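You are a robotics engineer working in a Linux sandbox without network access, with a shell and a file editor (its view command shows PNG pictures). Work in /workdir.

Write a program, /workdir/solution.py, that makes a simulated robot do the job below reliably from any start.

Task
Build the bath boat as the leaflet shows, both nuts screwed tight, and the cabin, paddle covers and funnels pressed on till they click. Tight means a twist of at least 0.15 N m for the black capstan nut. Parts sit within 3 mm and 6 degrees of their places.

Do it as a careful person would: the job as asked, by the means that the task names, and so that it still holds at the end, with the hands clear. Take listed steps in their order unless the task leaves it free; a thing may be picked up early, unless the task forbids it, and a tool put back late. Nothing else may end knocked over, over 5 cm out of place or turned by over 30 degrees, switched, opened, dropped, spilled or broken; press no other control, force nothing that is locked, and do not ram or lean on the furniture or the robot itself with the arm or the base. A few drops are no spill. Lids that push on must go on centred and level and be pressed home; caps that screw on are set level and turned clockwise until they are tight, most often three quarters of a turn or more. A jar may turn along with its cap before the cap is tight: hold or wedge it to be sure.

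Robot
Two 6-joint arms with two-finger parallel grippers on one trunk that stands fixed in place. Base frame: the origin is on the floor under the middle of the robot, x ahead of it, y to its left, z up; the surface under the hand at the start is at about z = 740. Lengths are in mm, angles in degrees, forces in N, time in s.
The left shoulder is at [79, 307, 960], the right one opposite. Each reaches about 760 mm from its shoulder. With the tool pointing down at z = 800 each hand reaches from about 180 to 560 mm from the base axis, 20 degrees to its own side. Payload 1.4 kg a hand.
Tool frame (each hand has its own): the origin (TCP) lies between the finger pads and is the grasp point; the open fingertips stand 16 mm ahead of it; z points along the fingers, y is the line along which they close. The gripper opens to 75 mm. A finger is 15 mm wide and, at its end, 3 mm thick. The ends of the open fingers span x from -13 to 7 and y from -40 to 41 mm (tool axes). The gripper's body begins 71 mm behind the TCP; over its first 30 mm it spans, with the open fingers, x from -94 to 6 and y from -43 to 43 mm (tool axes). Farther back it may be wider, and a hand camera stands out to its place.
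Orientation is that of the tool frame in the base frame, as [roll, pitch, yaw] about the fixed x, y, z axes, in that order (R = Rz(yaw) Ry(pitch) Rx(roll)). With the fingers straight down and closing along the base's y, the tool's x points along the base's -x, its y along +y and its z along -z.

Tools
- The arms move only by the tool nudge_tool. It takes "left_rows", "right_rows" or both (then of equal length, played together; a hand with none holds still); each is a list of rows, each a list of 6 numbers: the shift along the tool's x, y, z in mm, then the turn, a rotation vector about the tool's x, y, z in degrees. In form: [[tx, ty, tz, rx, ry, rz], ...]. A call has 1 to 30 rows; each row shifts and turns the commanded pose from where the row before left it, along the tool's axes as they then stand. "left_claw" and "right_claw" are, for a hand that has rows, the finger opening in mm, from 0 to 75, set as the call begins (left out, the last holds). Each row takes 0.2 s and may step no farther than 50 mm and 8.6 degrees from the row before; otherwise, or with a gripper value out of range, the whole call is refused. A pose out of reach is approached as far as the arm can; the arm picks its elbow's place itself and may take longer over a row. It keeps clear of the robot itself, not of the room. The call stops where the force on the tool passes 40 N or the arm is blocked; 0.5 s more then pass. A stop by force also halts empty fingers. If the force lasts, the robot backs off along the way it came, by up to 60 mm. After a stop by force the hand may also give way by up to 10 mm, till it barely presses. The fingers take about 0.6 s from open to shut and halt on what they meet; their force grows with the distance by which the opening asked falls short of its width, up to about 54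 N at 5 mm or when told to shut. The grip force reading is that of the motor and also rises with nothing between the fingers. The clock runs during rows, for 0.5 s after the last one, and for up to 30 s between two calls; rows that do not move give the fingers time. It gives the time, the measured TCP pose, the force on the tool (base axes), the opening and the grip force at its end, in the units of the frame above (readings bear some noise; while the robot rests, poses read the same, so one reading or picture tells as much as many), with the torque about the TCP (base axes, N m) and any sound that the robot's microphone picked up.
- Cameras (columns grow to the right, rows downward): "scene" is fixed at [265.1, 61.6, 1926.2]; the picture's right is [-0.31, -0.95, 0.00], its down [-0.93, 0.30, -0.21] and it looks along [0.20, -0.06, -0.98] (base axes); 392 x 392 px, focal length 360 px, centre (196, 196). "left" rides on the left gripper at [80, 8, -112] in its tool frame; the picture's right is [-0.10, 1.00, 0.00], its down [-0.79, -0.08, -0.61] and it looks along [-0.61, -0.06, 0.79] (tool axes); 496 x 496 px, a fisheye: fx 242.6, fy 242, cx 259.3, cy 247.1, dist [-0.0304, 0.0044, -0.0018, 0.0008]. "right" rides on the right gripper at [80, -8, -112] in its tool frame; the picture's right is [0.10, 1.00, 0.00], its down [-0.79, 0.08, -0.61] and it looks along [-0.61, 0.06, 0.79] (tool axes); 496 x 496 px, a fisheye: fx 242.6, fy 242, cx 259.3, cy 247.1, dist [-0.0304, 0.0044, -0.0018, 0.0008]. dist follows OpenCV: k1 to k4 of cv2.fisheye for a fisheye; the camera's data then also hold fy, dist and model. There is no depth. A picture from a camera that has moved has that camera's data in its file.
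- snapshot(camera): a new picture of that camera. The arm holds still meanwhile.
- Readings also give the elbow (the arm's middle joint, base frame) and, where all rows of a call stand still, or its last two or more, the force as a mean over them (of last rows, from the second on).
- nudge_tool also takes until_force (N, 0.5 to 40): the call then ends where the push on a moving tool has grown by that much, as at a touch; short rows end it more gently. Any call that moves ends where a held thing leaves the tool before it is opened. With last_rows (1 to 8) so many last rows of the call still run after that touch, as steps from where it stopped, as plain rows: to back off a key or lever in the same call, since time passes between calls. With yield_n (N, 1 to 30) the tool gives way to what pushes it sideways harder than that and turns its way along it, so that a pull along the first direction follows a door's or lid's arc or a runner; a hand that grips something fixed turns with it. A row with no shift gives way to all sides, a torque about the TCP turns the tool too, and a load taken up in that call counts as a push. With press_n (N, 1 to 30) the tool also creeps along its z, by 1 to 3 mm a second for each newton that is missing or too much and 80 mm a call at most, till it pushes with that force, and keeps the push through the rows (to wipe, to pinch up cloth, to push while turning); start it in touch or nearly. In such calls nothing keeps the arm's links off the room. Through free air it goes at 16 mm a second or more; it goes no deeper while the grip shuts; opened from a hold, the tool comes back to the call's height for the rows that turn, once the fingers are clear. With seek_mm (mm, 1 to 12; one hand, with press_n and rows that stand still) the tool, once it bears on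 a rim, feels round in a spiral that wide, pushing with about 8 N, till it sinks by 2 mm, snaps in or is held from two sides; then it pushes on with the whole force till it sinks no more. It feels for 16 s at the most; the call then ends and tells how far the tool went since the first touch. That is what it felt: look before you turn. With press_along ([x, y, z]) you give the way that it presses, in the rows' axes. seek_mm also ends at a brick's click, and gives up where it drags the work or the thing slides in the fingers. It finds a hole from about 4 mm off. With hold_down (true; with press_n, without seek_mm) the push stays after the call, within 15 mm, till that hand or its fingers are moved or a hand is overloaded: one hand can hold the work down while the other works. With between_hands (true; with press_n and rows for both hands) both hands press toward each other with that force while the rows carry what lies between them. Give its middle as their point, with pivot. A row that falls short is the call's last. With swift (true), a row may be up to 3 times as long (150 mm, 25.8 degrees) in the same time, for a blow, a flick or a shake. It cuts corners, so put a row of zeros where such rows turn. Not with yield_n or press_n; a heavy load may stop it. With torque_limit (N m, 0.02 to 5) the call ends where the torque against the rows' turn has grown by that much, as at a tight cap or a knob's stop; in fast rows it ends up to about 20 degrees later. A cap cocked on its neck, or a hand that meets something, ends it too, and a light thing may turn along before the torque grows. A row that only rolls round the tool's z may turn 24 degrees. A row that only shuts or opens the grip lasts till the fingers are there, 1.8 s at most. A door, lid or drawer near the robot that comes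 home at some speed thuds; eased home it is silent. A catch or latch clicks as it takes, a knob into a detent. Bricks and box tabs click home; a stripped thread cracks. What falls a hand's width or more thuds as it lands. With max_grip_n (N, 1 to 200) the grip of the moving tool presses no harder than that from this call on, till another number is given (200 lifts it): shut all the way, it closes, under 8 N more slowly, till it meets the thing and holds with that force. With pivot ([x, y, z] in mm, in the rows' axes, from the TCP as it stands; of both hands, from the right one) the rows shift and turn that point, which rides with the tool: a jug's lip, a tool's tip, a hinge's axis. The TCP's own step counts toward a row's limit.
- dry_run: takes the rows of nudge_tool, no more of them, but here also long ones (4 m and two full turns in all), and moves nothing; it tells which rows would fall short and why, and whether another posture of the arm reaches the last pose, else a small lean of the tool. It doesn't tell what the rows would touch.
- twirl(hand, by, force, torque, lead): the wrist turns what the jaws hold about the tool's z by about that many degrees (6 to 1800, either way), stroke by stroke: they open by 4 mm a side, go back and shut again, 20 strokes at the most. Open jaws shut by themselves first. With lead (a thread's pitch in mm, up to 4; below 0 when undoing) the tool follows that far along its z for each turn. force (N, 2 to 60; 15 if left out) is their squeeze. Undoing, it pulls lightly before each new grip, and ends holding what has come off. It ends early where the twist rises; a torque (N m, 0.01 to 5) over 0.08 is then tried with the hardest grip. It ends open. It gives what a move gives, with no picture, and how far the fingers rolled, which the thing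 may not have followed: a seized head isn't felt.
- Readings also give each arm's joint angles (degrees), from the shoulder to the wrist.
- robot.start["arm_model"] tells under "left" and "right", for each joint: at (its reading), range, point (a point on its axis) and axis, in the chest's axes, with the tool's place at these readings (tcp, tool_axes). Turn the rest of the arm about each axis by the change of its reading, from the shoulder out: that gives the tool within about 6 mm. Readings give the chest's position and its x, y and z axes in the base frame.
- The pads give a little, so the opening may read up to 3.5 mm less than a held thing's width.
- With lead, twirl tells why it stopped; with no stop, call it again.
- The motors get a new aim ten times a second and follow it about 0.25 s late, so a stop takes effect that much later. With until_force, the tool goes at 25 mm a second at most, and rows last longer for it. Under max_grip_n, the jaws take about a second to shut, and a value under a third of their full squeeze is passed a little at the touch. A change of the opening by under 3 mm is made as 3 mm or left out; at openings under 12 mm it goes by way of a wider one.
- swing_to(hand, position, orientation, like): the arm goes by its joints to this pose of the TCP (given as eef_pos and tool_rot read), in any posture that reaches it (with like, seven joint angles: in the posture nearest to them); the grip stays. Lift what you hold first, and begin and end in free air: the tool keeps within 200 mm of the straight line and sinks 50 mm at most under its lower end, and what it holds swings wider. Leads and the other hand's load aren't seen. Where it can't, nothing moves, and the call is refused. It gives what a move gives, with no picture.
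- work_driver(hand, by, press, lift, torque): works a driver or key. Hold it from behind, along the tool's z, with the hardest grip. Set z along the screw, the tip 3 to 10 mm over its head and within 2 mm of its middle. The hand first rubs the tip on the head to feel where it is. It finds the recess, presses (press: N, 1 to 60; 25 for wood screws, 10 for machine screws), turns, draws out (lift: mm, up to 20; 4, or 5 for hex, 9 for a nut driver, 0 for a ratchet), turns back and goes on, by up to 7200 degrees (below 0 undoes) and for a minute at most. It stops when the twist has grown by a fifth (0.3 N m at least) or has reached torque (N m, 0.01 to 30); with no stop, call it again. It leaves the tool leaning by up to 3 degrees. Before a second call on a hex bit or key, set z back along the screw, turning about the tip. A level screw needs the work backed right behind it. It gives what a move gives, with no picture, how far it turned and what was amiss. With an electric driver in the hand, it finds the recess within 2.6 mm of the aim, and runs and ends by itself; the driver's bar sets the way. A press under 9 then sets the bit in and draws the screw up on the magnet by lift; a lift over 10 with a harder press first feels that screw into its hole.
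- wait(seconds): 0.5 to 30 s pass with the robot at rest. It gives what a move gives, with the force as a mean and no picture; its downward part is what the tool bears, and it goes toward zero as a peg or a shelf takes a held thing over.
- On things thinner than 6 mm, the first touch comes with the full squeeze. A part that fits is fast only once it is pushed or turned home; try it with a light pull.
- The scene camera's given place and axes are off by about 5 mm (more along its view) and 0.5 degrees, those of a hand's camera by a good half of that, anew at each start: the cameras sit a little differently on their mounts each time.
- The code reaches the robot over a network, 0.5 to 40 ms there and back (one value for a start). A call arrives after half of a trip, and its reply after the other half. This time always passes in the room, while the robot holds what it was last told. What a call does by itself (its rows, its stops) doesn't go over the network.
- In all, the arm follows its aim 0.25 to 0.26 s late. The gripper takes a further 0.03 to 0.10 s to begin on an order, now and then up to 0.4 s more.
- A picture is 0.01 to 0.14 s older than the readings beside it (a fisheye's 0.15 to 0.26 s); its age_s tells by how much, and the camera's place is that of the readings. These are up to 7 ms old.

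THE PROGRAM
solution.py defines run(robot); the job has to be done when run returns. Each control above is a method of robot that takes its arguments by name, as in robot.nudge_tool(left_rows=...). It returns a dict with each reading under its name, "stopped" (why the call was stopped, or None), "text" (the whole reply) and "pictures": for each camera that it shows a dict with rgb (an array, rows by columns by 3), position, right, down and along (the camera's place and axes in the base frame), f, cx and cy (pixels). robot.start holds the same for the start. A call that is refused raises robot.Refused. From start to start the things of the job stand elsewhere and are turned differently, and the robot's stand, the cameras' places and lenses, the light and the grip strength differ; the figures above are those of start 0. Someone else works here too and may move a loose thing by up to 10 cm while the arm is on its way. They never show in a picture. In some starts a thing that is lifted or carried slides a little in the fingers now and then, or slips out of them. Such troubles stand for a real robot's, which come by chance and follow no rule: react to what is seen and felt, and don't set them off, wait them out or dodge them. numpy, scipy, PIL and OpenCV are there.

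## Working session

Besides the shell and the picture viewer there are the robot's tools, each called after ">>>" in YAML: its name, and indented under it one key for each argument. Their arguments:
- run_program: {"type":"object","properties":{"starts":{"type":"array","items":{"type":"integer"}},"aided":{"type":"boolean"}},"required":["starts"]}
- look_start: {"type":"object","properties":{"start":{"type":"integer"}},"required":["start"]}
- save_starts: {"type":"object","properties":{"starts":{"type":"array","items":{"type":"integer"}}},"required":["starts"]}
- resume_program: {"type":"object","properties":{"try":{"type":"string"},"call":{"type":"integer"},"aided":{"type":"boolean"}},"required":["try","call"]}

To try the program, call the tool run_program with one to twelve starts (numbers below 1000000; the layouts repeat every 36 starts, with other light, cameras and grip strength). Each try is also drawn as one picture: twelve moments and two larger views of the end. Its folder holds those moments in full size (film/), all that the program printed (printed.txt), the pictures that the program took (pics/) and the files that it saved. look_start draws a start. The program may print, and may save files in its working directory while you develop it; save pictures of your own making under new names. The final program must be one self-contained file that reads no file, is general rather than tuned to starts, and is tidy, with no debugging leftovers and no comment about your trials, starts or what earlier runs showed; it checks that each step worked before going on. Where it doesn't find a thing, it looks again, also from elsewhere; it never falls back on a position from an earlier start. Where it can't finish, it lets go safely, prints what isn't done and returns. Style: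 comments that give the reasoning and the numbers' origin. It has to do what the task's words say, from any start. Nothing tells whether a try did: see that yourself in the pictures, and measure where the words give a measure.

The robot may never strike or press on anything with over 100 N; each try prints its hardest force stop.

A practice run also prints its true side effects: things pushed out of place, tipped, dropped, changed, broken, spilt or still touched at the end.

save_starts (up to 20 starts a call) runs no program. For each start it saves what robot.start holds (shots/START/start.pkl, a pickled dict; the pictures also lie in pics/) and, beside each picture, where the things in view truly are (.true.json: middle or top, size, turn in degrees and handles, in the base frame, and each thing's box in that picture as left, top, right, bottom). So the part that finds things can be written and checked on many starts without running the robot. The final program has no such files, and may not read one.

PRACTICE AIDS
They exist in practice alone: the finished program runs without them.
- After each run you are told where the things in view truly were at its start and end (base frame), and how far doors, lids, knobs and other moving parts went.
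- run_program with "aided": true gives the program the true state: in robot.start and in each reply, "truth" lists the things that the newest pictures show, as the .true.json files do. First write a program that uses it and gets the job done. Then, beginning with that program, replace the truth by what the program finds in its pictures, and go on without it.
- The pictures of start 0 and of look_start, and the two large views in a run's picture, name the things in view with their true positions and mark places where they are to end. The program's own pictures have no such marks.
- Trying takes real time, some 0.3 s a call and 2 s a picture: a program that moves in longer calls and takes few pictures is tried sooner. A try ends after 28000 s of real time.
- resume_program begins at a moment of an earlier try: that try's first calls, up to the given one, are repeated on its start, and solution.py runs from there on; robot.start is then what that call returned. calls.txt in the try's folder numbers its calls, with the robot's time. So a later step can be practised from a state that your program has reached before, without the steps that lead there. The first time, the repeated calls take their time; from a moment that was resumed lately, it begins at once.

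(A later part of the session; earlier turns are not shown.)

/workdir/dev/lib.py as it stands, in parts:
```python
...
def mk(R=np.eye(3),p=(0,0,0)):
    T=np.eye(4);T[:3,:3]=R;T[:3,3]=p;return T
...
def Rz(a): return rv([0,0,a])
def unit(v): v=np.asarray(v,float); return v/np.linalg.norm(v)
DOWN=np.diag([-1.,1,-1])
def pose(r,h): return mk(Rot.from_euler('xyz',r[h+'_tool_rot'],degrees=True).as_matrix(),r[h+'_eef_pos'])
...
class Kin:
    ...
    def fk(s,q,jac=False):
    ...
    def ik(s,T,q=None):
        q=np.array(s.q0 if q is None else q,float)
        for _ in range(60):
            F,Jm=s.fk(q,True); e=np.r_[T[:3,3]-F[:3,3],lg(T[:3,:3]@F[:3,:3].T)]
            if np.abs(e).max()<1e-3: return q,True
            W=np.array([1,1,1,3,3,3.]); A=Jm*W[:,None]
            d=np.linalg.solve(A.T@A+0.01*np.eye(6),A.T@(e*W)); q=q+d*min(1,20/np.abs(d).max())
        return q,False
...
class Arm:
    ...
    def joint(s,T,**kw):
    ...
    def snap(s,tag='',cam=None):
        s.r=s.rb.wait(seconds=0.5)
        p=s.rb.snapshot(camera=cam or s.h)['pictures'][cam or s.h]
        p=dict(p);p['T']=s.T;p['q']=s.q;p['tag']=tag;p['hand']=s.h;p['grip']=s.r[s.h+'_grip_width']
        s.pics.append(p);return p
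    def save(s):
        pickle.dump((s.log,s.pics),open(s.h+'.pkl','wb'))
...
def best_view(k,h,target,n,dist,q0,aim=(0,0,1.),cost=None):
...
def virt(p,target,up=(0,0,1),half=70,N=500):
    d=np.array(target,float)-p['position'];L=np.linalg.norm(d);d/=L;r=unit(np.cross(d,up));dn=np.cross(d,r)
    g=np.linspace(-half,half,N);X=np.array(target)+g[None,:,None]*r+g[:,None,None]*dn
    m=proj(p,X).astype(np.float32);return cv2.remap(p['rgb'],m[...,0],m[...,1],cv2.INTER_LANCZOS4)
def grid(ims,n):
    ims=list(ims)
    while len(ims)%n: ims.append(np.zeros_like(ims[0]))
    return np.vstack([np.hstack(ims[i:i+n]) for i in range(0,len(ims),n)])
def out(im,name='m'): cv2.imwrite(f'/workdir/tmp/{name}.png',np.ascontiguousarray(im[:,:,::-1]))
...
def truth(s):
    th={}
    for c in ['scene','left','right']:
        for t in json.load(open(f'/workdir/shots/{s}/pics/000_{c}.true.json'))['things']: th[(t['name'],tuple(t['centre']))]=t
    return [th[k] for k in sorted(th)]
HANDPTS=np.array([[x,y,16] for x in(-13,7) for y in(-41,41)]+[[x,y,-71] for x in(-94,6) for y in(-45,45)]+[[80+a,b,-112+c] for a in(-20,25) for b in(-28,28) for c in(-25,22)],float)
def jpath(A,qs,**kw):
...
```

```bash
cd /workdir; head -75 runs/006_start2/printed.txt | cut -c1-110; python3 - <<'E'
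import sys;sys.path.insert(0,'/workdir/dev')
from lib import *
for h in ('left','right'):
  log,pics=pickle.load(open(f'/workdir/runs/006_start2/{h}.pkl','rb'))
  n=0
  for i,(c,r) in enumerate(log):
    T=pose(r,h);e=np.linalg.norm(T[:3,3]-c[:3,3])
    ex=[l for l in r['text'].split('\n') if not l.startswith(('left_','right_','chest','t:','left joints','right joints'))]
    if ex and n<4: print(h,i,r['t'],round(e,1),ex);n+=1
E
```

```text
nut207 207.030860259843 80 [-24.14   6.46 140.05  23.88  89.78  -0.82] 3.9 160.54697131992242
nut207 207.030860259843 40 [-24.18   6.29 140.29  24.64  89.95  -0.2 ] 14.6 160.48467216528812
nut207 127.03086025984298 40 [-46.85  14.19 140.05  48.1   42.35 -95.22] 1.3 130.18613597461137
nut207 -72.96913974015702 40 [ -6.07  13.5  140.07  44.56 138.09  92.98] 1.7 227.25892721739226
nut207 27.03086025984298 55 [  -8.37   13.77  134.08   63.14   75.83 -114.  ] 4.4 235.89506141502835
nut410 147.61362745401874 80 [33.75 38.44 86.11 34.37 88.34 -4.11] 7.8 232.11389445701008
nut410 147.61362745401874 40 [ 33.03  20.02 128.2  -15.4   88.05  -1.77] 3.7 239.04484934840153
nut410 67.61362745401874 40 [ 22.73  37.59  93.07  51.63  42.84 -93.12] 3.7 261.0806771861909
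nut410 -132.38637254598126 40 [ 42.08  37.55  93.18  44.83 137.06  84.01] 3.7 127.77198440972892
nut410 -32.38637254598126 55 [ 26.3   51.4   62.04  84.   107.01 114.  ] 11.2 233.79191602790718
wheelhouse646 175.22017534698332 80 [-4.15 79.11 17.41 47.2  86.14 -5.23] 7.3 139.71077266982672
wheelhouse646 175.22017534698332 40 [-4.31 57.76 65.53  9.52 87.51 -2.29] 1.0 131.90269140544487
wheelhouse646 95.22017534698334 40 [  0.72  76.57  22.97  63.12 136.41  79.67] 1.8 141.60190676682288
wheelhouse646 -104.77982465301666 40 [-10.17  79.08  17.68  69.66  43.32 -80.72] 2.1 138.72941288710192
wheelhouse646 -4.779824653016667 55 [-12.66  76.77  16.    83.27  97.86 114.  ] 15.5 173.12042051704935
cover400 190.3345026666938 80 [ -8.22  32.85 102.44  27.59  88.29  -5.33] 3.4 347.28805047107505
cover400 190.3345026666938 40 [ -9.44  19.06 140.03 -26.02  87.6   -2.21] 0.3 349.10670288609475
cover400 110.33450266669378 40 [-17.49  28.92 115.97  36.5   42.78 -91.89] 0.3 351.02207907765575
cover400 -89.66549733330622 40 [ -3.13  28.62 116.66  26.94 136.75  79.41] 0.3 351.5115645323778
cover400 10.334502666693783 55 [  -0.09   47.11   79.45   84.     78.1  -114.  ] 5.1 271.43065412734796
ring233 221.11550842994694 80 [-38.28  11.53 134.3   16.72  88.65  -4.08] 3.9 461.6660697950414
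ring233 221.11550842994694 40 [-39.04   7.43 140.2   10.84  89.58  -0.95] 7.8 473.1689867267296
ring233 141.11550842994694 40 [-53.35  13.19 140.02  36.6   43.24 -99.7 ] 0.6 471.93127677660874
ring233 -58.88449157005307 40 [-28.78  12.99 140.03  29.79 137.42  90.9 ] 0.7 470.39521681241615
ring233 41.11550842994693 55 [ -27.11   25.63  116.55   68.65   76.73 -114.  ] 5.4 430.05733338707296
wheels403 179.83295738431912 80 [  1.42  20.92 106.07  31.67  88.52  -3.58] 8.8 185.27479591137057
wheels403 179.83295738431912 40 [  0.75   2.06 140.06  -7.03  88.48  -1.45] 5.1 163.29451919767547
wheels403 99.8329573843191 40 [ 12.19  21.67 110.56  46.25 137.19  87.97] 4.7 163.54941149389688
wheels403 -100.1670426156809 40 [-12.55  22.04 110.11  53.43  43.05 -97.54] 4.7 160.79256823622165
wheels403 -0.16704261568089446 55 [ -7.13  35.16  83.42  80.87 107.25 114.  ] 12.1 193.62009193262975
cover509 177.0675899687096 80 [ 4.39 54.86 63.2  44.34 88.59 -4.23] 3.4 363.7379413808794
cover509 177.0675899687096 40 [  3.59  34.78 113.04 -15.    87.35  -2.44] 0.3 364.15690299649674
cover509 97.06758996870961 40 [ -2.55  47.13  83.61  48.71  42.76 -89.27] 0.3 365.9390796293831
cover509 -102.93241003129039 40 [  8.47  46.78  84.52  39.01 136.47  76.77] 0.3 366.64490996057754
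cover509 -2.9324100312903916 55 [ -4.81  59.66  53.16  84.   104.08 114.  ] 6.0 370.67512730152265
bar295 194.55137645615952 80 [ 17.05  10.05 131.93  19.23  88.67  -3.68] 5.2 165.70808670671443
bar295 194.55137645615952 40 [ 16.48   4.2  140.19  10.96  89.54  -0.89] 7.8 158.90981719201622
bar295 114.55137645615952 40 [ 27.91  10.07 139.16  30.25 137.23  89.3 ] 1.4 136.72110297975217
bar295 -85.44862354384048 40 [  1.13  10.41 138.91  37.99  43.21 -99.98] 1.4 134.5773383597699
bar295 14.551376456159513 55 [  27.02   25.46  112.05   71.85   76.27 -114.  ] 7.3 170.80029273979594
roof226 173.47046400115278 80 [  9.41   6.45 140.05  23.51  89.76  -0.9 ] 4.0 426.45404207253097
roof226 173.47046400115278 40 [  9.34   6.27 140.29  24.27  89.94  -0.2 ] 14.4 428.6672019177582
roof226 93.47046400115276 40 [-13.1   14.09 140.05  47.86  42.48 -95.64] 1.3 431.6717850404403
roof226 -106.52953599884724 40 [ 27.25  13.42 140.07  44.27 137.99  93.31] 1.7 431.12786966281834
roof226 -6.529535998847236 55 [  24.9    14.12  133.56   63.19   75.84 -114.  ] 4.6 415.9210141360978
cabin262 155.7486713207462 80 [-21.32   7.56 134.7   20.34  88.71  -3.91] 3.9 154.19033692161125
cabin262 155.7486713207462 40 [-22.06   3.31 140.21  15.24  89.62  -0.88] 8.0 150.85373710982432
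cabin262 75.74867132074623 40 [-11.25   9.06 140.04  34.55 137.45  91.22] 0.7 125.80099363677537
cabin262 -124.25132867925377 40 [-36.99   9.27 140.03  41.14  43.24 -99.56] 0.7 124.2123182297151
cabin262 -24.251328679253778 55 [  -9.8    22.09  117.68   71.03   76.61 -114.  ] 5.3 162.2489753434517
mast424 166.70685078591617 80 [-11.7   29.17  93.66  37.15  88.45  -4.03] 6.5 173.80017261211222
mast424 166.70685078591617 40 [-12.52   8.93 134.02 -10.15  88.    -1.82] 2.4 145.75891053379894
mast424 86.70685078591617 40 [ -3.55  26.77 103.05  45.4  137.04  83.52] 2.4 144.9365723342456
mast424 -113.29314921408383 40 [-23.02  27.22 102.32  53.58  42.86 -94.2 ] 2.4 148.22503162421657
mast424 -13.293149214083826 55 [-20.59  40.6   74.23  84.   106.4  114.  ] 9.4 180.9601337311619
funnel335 144.5214916666951 80 [-34.07  16.89 112.01  27.95  88.67  -2.9 ] 13.8 204.7339004659463
funnel335 144.5214916666951 40 [-34.49  -0.18 140.08  -1.48  88.85  -1.18] 11.1 192.73411737416907
funnel335 64.5214916666951 40 [-20.21  21.91 110.23  50.31 137.13  93.37] 10.2 188.515808355692
STOP stopped in row 28 (right hand): the arm was blocked (forearm on something outside); the commanded pose is
funnel335 -135.4785083333049 40 [ -50.82   21.78  110.58   55.56   43.34 -100.78] 10.2 197.39369290836012
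funnel335 -35.4785083333049 55 [-40.97  31.6   88.98  75.79 108.55 114.  ] 18.0 216.13014597690898
funnel399 206.49740566008688 80 [27.96 31.78 97.01 30.64 88.6  -3.48] 7.5 175.14191388699618
funnel399 206.49740566008688 40 [ 27.25  14.15 136.66 -17.99  88.1   -1.73] 3.4 150.65686177536023
funnel399 126.49740566008687 40 [ 36.87  31.01 104.11  40.99 137.09  84.74] 3.4 147.10951702728138
funnel399 -73.50259433991313 40 [ 16.16  31.13 103.9   48.04  42.86 -94.16] 3.4 155.95438435645218
funnel399 26.49740566008687 55 [ 19.71  46.37  71.45  82.77 106.75 114.  ] 10.6 185.03815822689117
rudder465 197.5391086734857 80 [18.85 39.9  83.7  34.79 88.31 -4.06] 8.6 178.48778669701747
rudder465 197.5391086734857 40 [ 18.19  21.24 126.34 -14.77  88.14  -1.69] 4.5 160.1046220444619
rudder465 117.53910867348571 40 [ 27.42  39.62  89.6   46.64 137.05  84.39] 4.5 156.2512399950797
rudder465 -82.46089132651429 40 [  7.69  39.53  89.71  52.84  42.81 -92.79] 4.5 165.6858171359275
rudder465 17.53910867348571 55 [ 11.85  52.78  59.42  84.   107.28 114.  ] 12.2 190.23472343397248
unreachable [-15.75   4.97  99.41  75.63  90.   344.25] True
hull-140 180 80 [ 37.28  18.19 115.34  31.49  98.7   29.68] 4.0 164.23734160245206
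hull-140 180 40 [ 51.51   5.45 140.07   4.35 125.77  41.61] 1.3 139.2162884677628
hull-140 90 45 [ 45.32  29.62 102.51  70.28 124.74 114.  ] 2.7 158.89900553969943
left 0 2.2 3.9 ['head pan, tilt: [-0.4, 63.3]']
left 1 7.0 5.7 ['head pan, tilt: [-0.4, 63.3]']
left 2 10.1 4.5 ['head pan, tilt: [-0.4, 63.3]']
left 3 15.2 1.8 ['head pan, tilt: [-0.4, 63.3]']
right 0 4.1 7.3 ['head pan, tilt: [-0.4, 63.3]']
right 1 68.8 2.4 ['head pan, tilt: [-0.4, 63.3]']
right 2 75.0 7.5 ['head pan, tilt: [-0.4, 63.3]']
right 3 82.2 6.8 ['head pan, tilt: [-0.4, 63.3]']
```

```bash
cd /workdir; python3 - <<'E'
import sys;sys.path.insert(0,'/workdir/dev')
from lib import *
for h in ('left','right'):
  log,pics=pickle.load(open(f'/workdir/runs/006_start2/{h}.pkl','rb'))
  n=0
  for i,(c,r) in enumerate(log):
    T=pose(r,h);e=np.linalg.norm(T[:3,3]-c[:3,3])
    ex=[l for l in r['text'].split('\n') if not l.startswith(('left_','right_','chest','t:','left joints','right joints','head'))]
    if (ex and n<4) or (i<9 and h=='left'): print(h,i,r['t'],round(e,1),r[h+'_joint angles'],ex);n+=bool(ex)
E
grep -A1 STOP runs/006_start2/printed.txt | head -12
```

```text
left 0 2.2 3.9 [-16.0, 5.7, 0.0, 98.8, 75.5, 90.1, -15.6] []
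left 1 7.0 5.7 [-24.1, 5.9, 0.0, 139.3, 24.8, 90.0, -0.9] []
left 2 10.1 4.5 [-24.0, 5.4, 0.0, 140.2, 24.5, 90.0, -0.3] []
left 3 15.2 1.8 [-46.6, 13.4, 0.0, 140.4, 48.1, 42.7, -95.0] []
left 4 20.0 61.1 [-27.8, 0.2, 0.0, 139.9, 47.0, 87.7, -5.6] ["left hand out of reach, approached as far as the arm can: row 14 (row 14: the arm would meet the robot's body; short by 0.0 mm and 4.0 degrees)"]
left 5 28.1 114.6 [-30.8, 16.9, 0.0, 117.2, 86.8, 88.6, -117.3] ['left hand out of reach, approached as far as the arm can: row 18 (row 18: joint 4, 6 at its end (1 is at the shoulder); short by 1.0 mm and 8.0 degrees)']
left 6 28.8 117.1 [-31.4, 21.0, 0.0, 118.6, 87.1, 89.8, -117.0] []
left 7 34.1 151.5 [13.8, 45.2, 0.0, 81.8, 50.1, 81.7, -10.9] []
left 8 38.8 146.6 [10.6, 20.6, 0.0, 124.9, 6.2, 78.0, -7.0] []
left 11 61.8 145.1 [9.4, 46.1, 0.0, 59.1, 87.0, 112.1, 97.0] ['left hand out of reach, approached as far as the arm can: row 9 (row 9: joint 4 at its end (1 is at the shoulder); short by 5.0 mm and 5.0 degrees)']
left 12 104.6 160.8 [9.2, 43.2, 0.0, 56.8, 87.6, 110.5, 96.6] ['left hand out of reach, approached as far as the arm can: row 2 (row 2: joint 4 at its end (1 is at the shoulder); short by 24.0 mm and 3.0 degrees)']
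right 32 311.8 29.6 [-48.3, 17.8, 0.0, 109.9, 60.6, 44.1, -100.9] ['the right forearm leant on something, up to 21 N', 'stops so far: 1', 'stopped in row 28 (right hand): the arm was blocked (forearm on something outside); the commanded pose is now the measured one']
right 33 321.0 2.4 [-41.7, 16.9, 0.0, 90.0, 74.0, 107.6, 113.1] ['stops so far: 1']
right 34 321.9 4.4 [-41.2, 30.7, 0.0, 89.1, 75.7, 107.9, 114.1] ['stops so far: 1']
right 35 329.7 8.6 [27.3, 31.0, 0.0, 97.8, 29.6, 89.5, -3.9] ['stops so far: 1']
STOP stopped in row 28 (right hand): the arm was blocked (forearm on something outside); the commanded pose is now the measured one
funnel335 -135.4785083333049 40 [ -50.82   21.78  110.58   55.56   43.34 -100.78] 10.2 197.39369290836012
```

```bash
cd /workdir; python3 - <<'E'
import sys;sys.path.insert(0,'/workdir/dev')
from lib import *
log,pics=pickle.load(open(f'/workdir/runs/006_start2/right.pkl','rb'))
ims=[]
for nm,half in (('wheels',85),('cabin',65),('mast',55),('rudder',40)):
    ims+=[virt(p,p['target'],half=half,N=400) for p in pics if p['tag'].startswith(nm)]
out(grid(ims,5))
E
```

```text
(no output)
```

View /workdir/tmp/m.png

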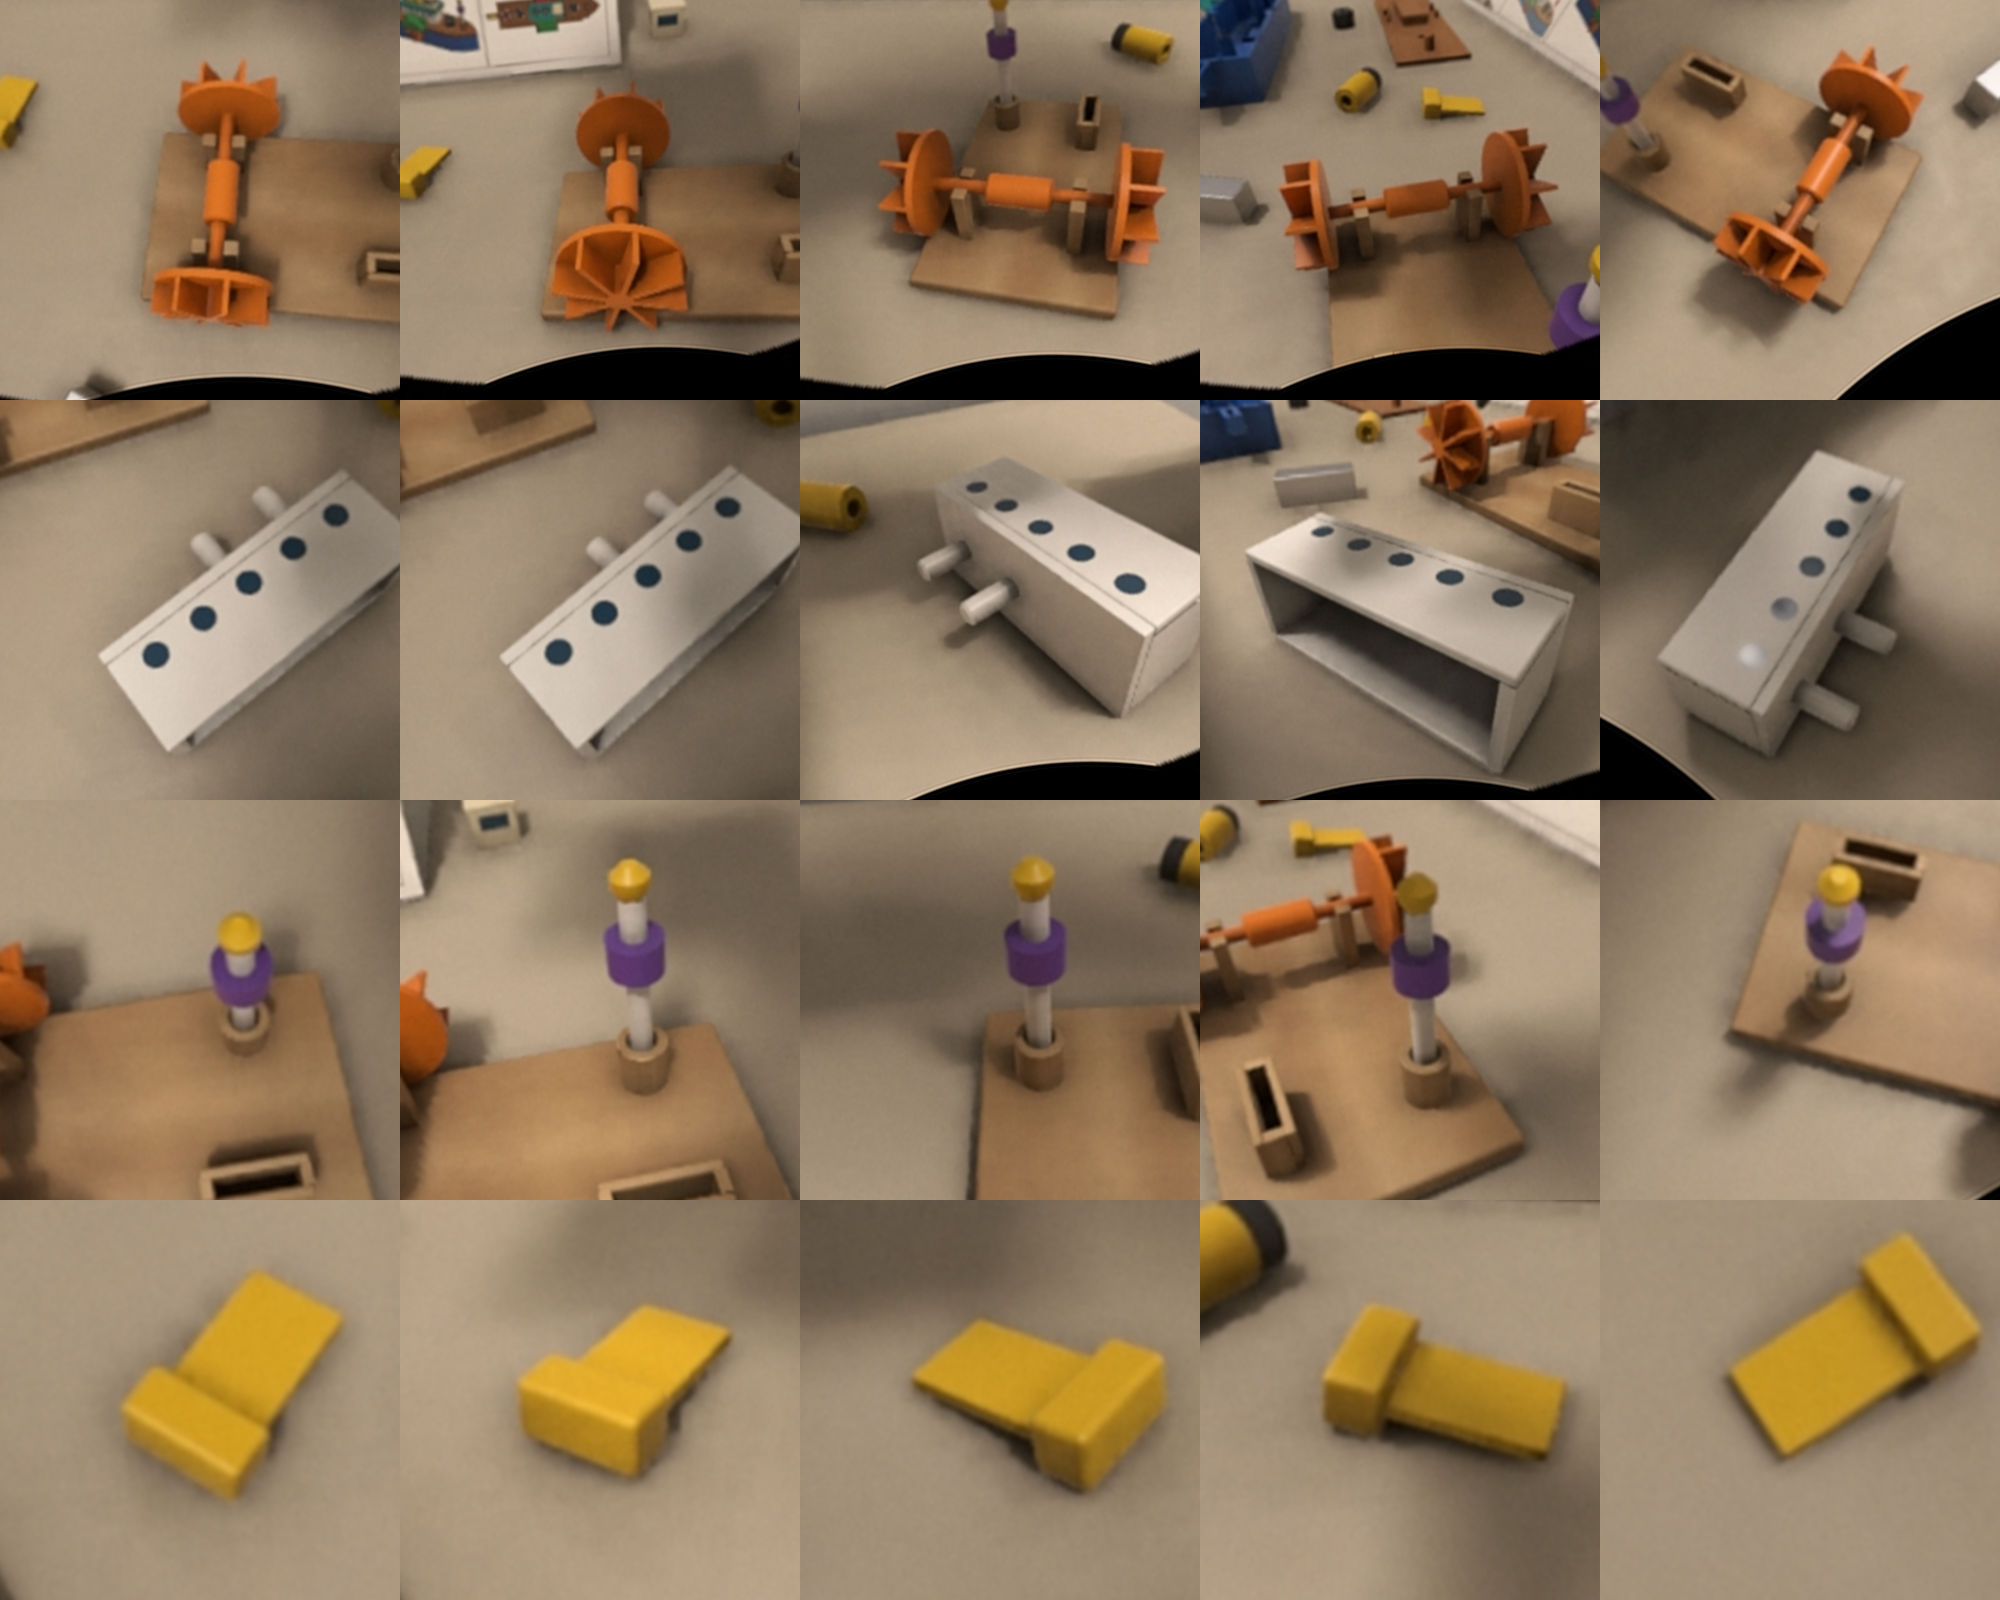

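```bash
cd /workdir; python3 - <<'E'
import sys;sys.path.insert(0,'/workdir/dev')
from lib import *
log,pics=pickle.load(open(f'/workdir/runs/006_start2/right.pkl','rb'))
ims=[]
for nm,half in (('funnel399',35),('wheelhouse',35),('hull-140',65),('hull-70',65),('deck-140',65),('deck-70',65)):
    ims+=[virt(p,p['target'],half=half,N=360) for p in pics if p['tag'].startswith(nm)]
out(grid(ims,5))
E
```

```text
(no output)
```

View /workdir/tmp/m.png

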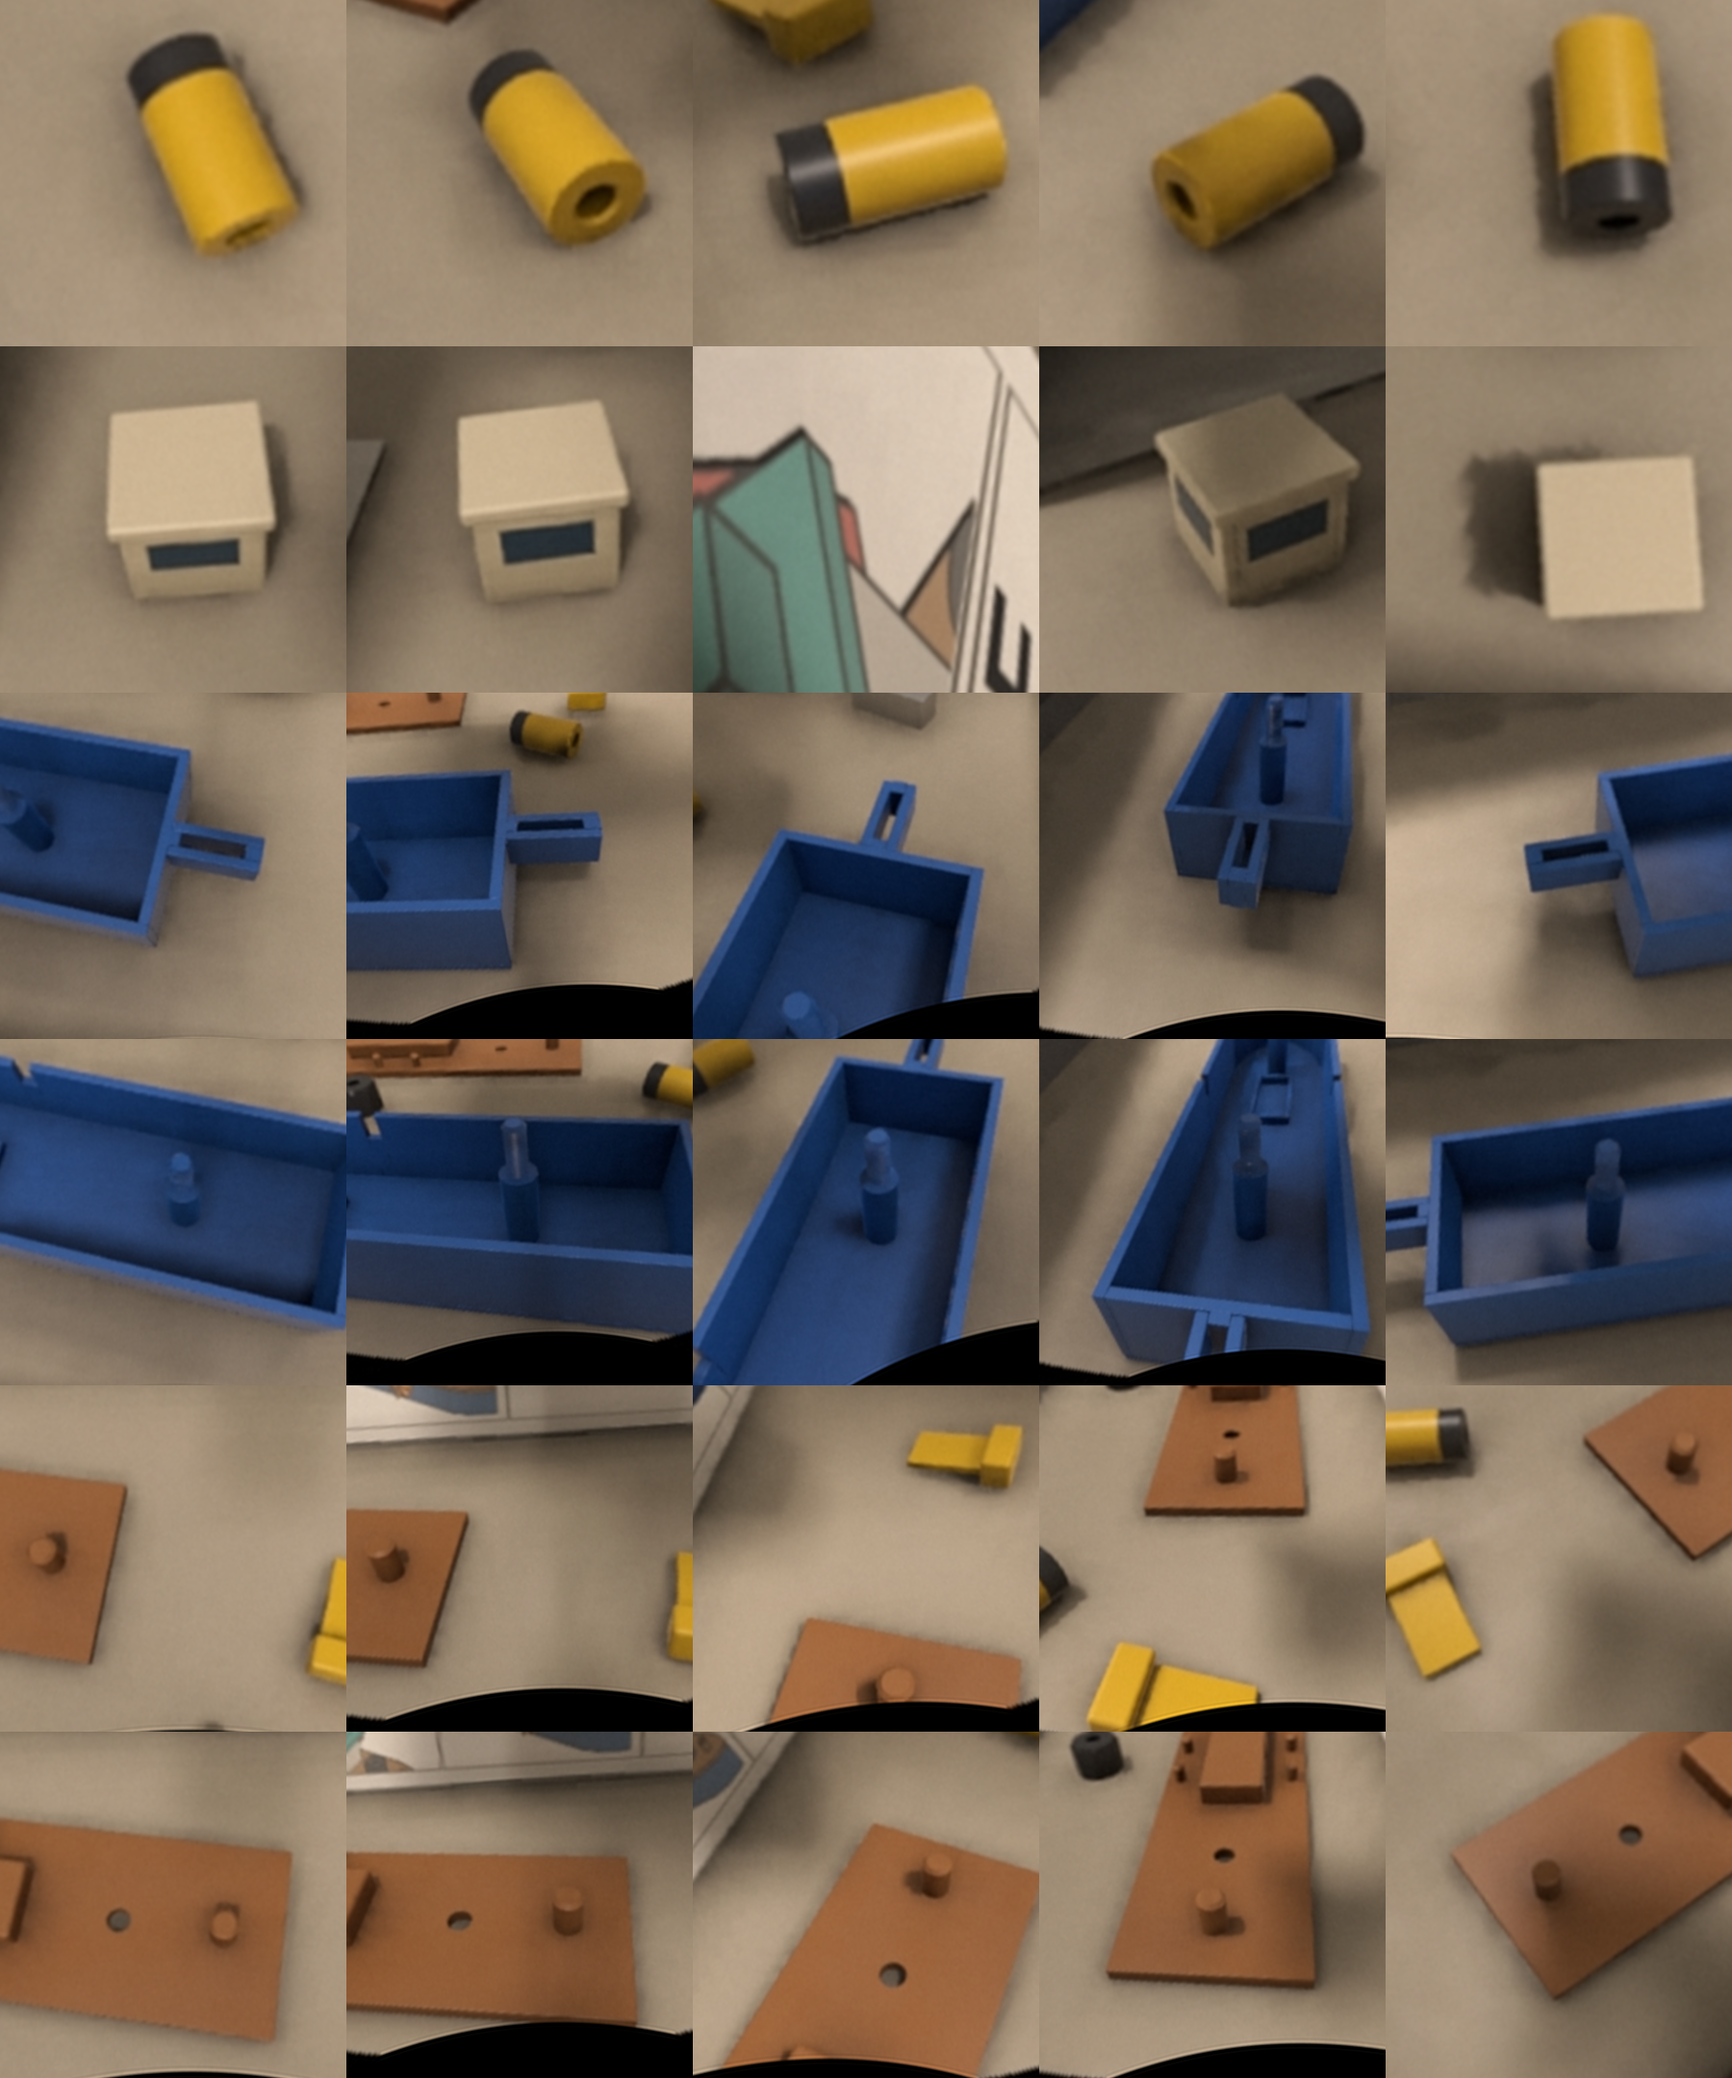

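```bash
cd /workdir; cat >> dev/lib.py <<'E'
def swing(A,T,q=None):
    kw={} if q is None else dict(like=[float(x) for x in np.insert(q,2,0)])
    A.r=A.rb.swing_to(hand=A.h,position=[float(x) for x in T[:3,3]],orientation=[float(x) for x in Rot.from_matrix(T[:3,:3]).as_euler('xyz',degrees=True)],**kw);A.cmd=T.copy()
    A.log.append((T.copy(),{a:b for a,b in A.r.items() if a!='pictures'}))
def survey2(A,t,az,el,dist,floor,tag):
    n=Rz(az)@np.array([np.cos(np.radians(el)),0,np.sin(np.radians(el))]);t=np.array(t,float)
    best=None
    for r in (-90,0,90):
        c=lambda T,q:np.sum(np.maximum(0,floor-(HANDPTS@T[2,:3]+T[2,3]))**2)/4+40*(1+unit(t-T[:3,:3]@[80,0,-112]-T[:3,3])@n)+np.sum(np.maximum(0,170-(HANDPTS@T[0,:3]+T[0,3]))**2)/10+max(0,q[2]-130)**2
        x=best_view(A.k,A.h,t,n,dist,np.array([0,50,70,40,90,r*1.]),aim=(-0.25,0,1),cost=c)
        if best is None or x[2]<best[2]: best=x
    T,q,f=best;up=np.array([0,-14,0,0,0,0.])
    q0,_=A.k.ik(A.cmd,A.q)
    try:
        jpath(A,[q0+up]);swing(A,A.k.fk(q+up),q+up);jpath(A,[q])
    except A.rb.Refused as e: print('refused',e);return
    p=A.snap(tag);p['target']=t;print(tag,round(az),el,q,round(f,1),round(np.linalg.norm(p['position']-t)),round(np.linalg.norm(A.T[:3,3]-T[:3,3])))
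E
cat > solution.py <<'E'
import sys;sys.path.insert(0,'/workdir/dev')
from lib import *
def run(robot):
    L=Arm(robot,'left');R=Arm(robot,'right')
    L.joint(mk(DOWN,[300,380,980]));R.joint(mk(DOWN,[300,-380,980]))
    def T(): return robot.snapshot(camera='scene')['truth']
    th=T();print([(t['name'],t['centre'],t['yaw']) for t in th])
    for t in truth(3):
        c=np.array(t['centre']);nm=t['name'].split()[-1]
        if nm in('hull','deck') or c[1]<0 or c[0]<270: continue
        A=L
        rad=np.degrees(np.arctan2(c[1]-300,c[0]-60))
        for az,el in((180,85),(180,35),(100,35),(-100,35),(140,50),(-140,50),(0,55)):
            survey2(A,c,rad+az,el,80,780,f'{nm}{int(c[0])}')
    for nm in('hull','deck'):
        t=[t for t in T()+truth(3) if t['name'].endswith(nm)][0];print(t)
        c=np.array(t['centre'])
        for s in (130,70,20,-30,-90):
            X=c+Rz(t['yaw'])@[s,0,0];A=L
            for az,el in((180,85),(180,35),(100,40),(-100,40),(0,55)):
                survey2(A,X,az,el,90,820 if nm=='hull' else 810,f'{nm}{s}')
    L.save()
E
```

```text
(no output)
```

>>> run_program:
  starts: [3]
  aided: true

```text
start 3: the program ran to its end; ended at 486 s after 430 calls; force stops 0; side effects: none; picture: runs/007_start3/film.png
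truly, at the start (base frame, mm): blue boat hull middle [354.0, 108.0, 770.0], turned 70.0 degrees; steel ballast bar middle [230.0, 187.0, 750.0], turned 8.0 degrees; orange paddle wheels middle [465.0, -198.0, 774.0], turned -93.0 degrees; yellow rudder middle [427.0, -119.0, 745.0], turned 162.0 degrees; brown boat deck middle [537.0, 83.0, 751.0], turned 97.0 degrees; teal cabin roof middle [433.0, 497.0, 748.0], turned 68.0 degrees; cream wheelhouse middle [625.0, -173.0, 754.0], turned 136.0 degrees; white mast middle [486.0, -283.0, 787.0], turned -93.0 degrees; life ring middle [404.0, 390.0, 745.0], turned -100.0 degrees; black capstan nut middle [339.0, 363.0, 749.0], turned 19.0 degrees; black capstan nut middle [261.0, 359.0, 749.0], turned -20.0 degrees; red paddle cover middle [273.0, 559.0, 749.0], turned -87.0 degrees; green paddle cover middle [511.0, 311.0, 749.0], turned 161.0 degrees; white boat cabin middle [308.0, -134.0, 760.0], turned 158.0 degrees; yellow boat funnel middle [539.0, -368.0, 751.0], turned -164.0 degrees; yellow boat funnel middle [573.0, -276.0, 751.0], turned 64.0 degrees
truly, at the end (base frame, mm): blue boat hull middle [354.0, 108.0, 770.0], turned 70.0 degrees; steel ballast bar middle [230.0, 187.0, 750.0], turned 8.0 degrees; orange paddle wheels middle [465.0, -198.0, 774.0], turned -93.0 degrees; yellow rudder middle [427.0, -119.0, 745.0], turned 162.0 degrees; brown boat deck middle [537.0, 83.0, 751.0], turned 97.0 degrees; teal cabin roof middle [433.0, 497.0, 748.0], turned 68.0 degrees; cream wheelhouse middle [625.0, -173.0, 754.0], turned 136.0 degrees; white mast middle [486.0, -283.0, 787.0], turned -93.0 degrees; life ring middle [404.0, 390.0, 745.0], turned -100.0 degrees; black capstan nut middle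 [339.0, 363.0, 749.0], turned 19.0 degrees; black capstan nut middle [261.0, 359.0, 749.0], turned -20.0 degrees; red paddle cover middle [273.0, 559.0, 749.0], turned -87.0 degrees; green paddle cover middle [511.0, 311.0, 749.0], turned 161.0 degrees; white boat cabin middle [308.0, -134.0, 760.0], turned 158.0 degrees; yellow boat funnel middle [539.0, -368.0, 751.0], turned -164.0 degrees; yellow boat funnel middle [573.0, -276.0, 751.0], turned 64.0 degrees
0 35 [ 47.06  14.48 130.06   4.18 121.27  40.38] 6.0 156 3
hull-30 100 40 [ 29.42  13.95 130.02   8.44  55.65 -47.01] 5.9 153 1
hull-30 -100 40 [ 45.34  36.07  92.98  65.76 126.01 114.  ] 6.8 160 3
hull-30 0 55 [  39.55   33.89   92.36   69.14   72.66 -114.  ] 9.3 174 2
hull-90 180 85 [39.97 44.3  75.95 58.39 90.84 36.65] 10.0 185 5
hull-90 180 35 [ 56.15  20.07 124.12   4.71 127.35  45.3 ] 5.9 146 5
hull-90 100 40 [ 39.68  15.59 130.01  -0.78  60.98 -34.4 ] 5.8 152 5
hull-90 -100 40 [ 52.1   40.28  84.92  68.78 123.36 114.  ] 7.8 160 2
hull-90 0 55 [  46.45   35.79   89.55   67.51   69.59 -114.  ] 8.6 172 4
{'name': 'brown boat deck', 'centre': [537.0, 83.0, 751.0], 'size': [300.0, 74.0, 22.0], 'yaw': 97.0, 'tilt': 0, 'foot_top_z': [740.0, 762.0]}
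deck130 180 85 [10.22 75.36 18.49 79.94 90.83  9.88] 12.1 188 4
deck130 180 35 [ 13.81  27.82 118.81 -13.22  98.1    7.69] 7.9 164 6
deck130 100 40 [  1.08  43.67  84.02  44.25  46.07 -78.33] 8.1 167 4
deck130 -100 40 [ 20.39  56.88  59.43  69.88 133.91  99.02] 8.1 167 6
deck130 0 55 [  16.54   59.12   49.4    84.     82.78 -114.  ] 14.5 197 7
deck70 180 85 [17.18 73.41 22.21 73.79 91.96 11.13] 12.5 187 7
deck70 180 35 [ 21.72  32.02 111.41  -8.96 103.75  13.21] 7.9 164 6
deck70 100 40 [  8.53  44.41  83.23  37.06  47.5  -67.85] 8.1 165 2
deck70 -100 40 [ 26.12  68.58  36.49  84.   132.4  103.52] 8.2 169 6
deck70 0 55 [  21.77   62.22   43.51   84.     80.07 -114.  ] 14.1 193 7
deck20 180 85 [ 13.03  56.8   55.71  67.39  90.1  104.26] 13.0 196 5
deck20 180 35 [ 27.53  36.58 103.13  -4.09 107.85  17.48] 7.9 164 8
deck20 100 40 [ 14.37  46.62  79.78  33.13  49.23 -60.13] 8.1 165 4
deck20 -100 40 [ 30.3   73.94  25.06  84.   131.41  95.07] 9.0 170 6
deck20 0 55 [  25.77   65.73   37.01   84.     77.93 -114.  ] 13.9 189 8
deck-30 180 85 [ 18.4   61.69  46.42  71.69  89.92 112.87] 13.1 198 7
deck-30 180 35 [ 32.63  42.12  92.87   1.94 111.36  21.38] 7.9 165 3
deck-30 100 40 [ 19.81  50.35  73.38  31.73  51.34 -53.74] 8.1 167 9
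deck-30 -100 40 [ 34.25  75.57  20.04  84.   129.33 101.66] 11.0 173 2
deck-30 0 55 [  31.66   69.46   30.01   84.     81.99 -114.  ] 14.3 194 11
deck-90 180 85 [ 24.21  72.68  24.53  79.41  90.59 114.  ] 13.3 197 4
deck-90 180 35 [ 37.84  50.4   77.18  10.87 114.62  25.26] 7.9 166 7
deck-90 100 40 [ 25.67  57.07  61.29  33.17  53.81 -47.34] 8.1 167 8
deck-90 -100 40 [ 38.39  76.72  16.    83.11 125.62 114.  ] 14.2 189 4
deck-90 0 55 [  37.18   74.96   19.09   84.     84.89 -114.  ] 16.9 196 5
```

```bash
cd /workdir; python3 - <<'E'
import sys;sys.path.insert(0,'/workdir/dev')
from lib import *
log,pics=pickle.load(open(f'/workdir/runs/007_start3/left.pkl','rb'))
ims=[]
for nm,half in (('cover511',48),('cover273',48),('nut',28),('ring',32),('roof',65)):
    x=[virt(p,p['target'],half=half,N=285) for p in pics if p['tag'].startswith(nm)]
    ims+=x+[x[0]*0]*(7-len(x))
out(grid(ims,7))
ims=[]
for nm,half in (('hull130',60),('hull70',60),('hull20',60),('deck130',50),('deck20',60)):
    ims+=[virt(p,p['target'],half=half,N=360) for p in pics if p['tag']==nm]
out(grid(ims,5),'m2')
E
```

```text
(no output)
```

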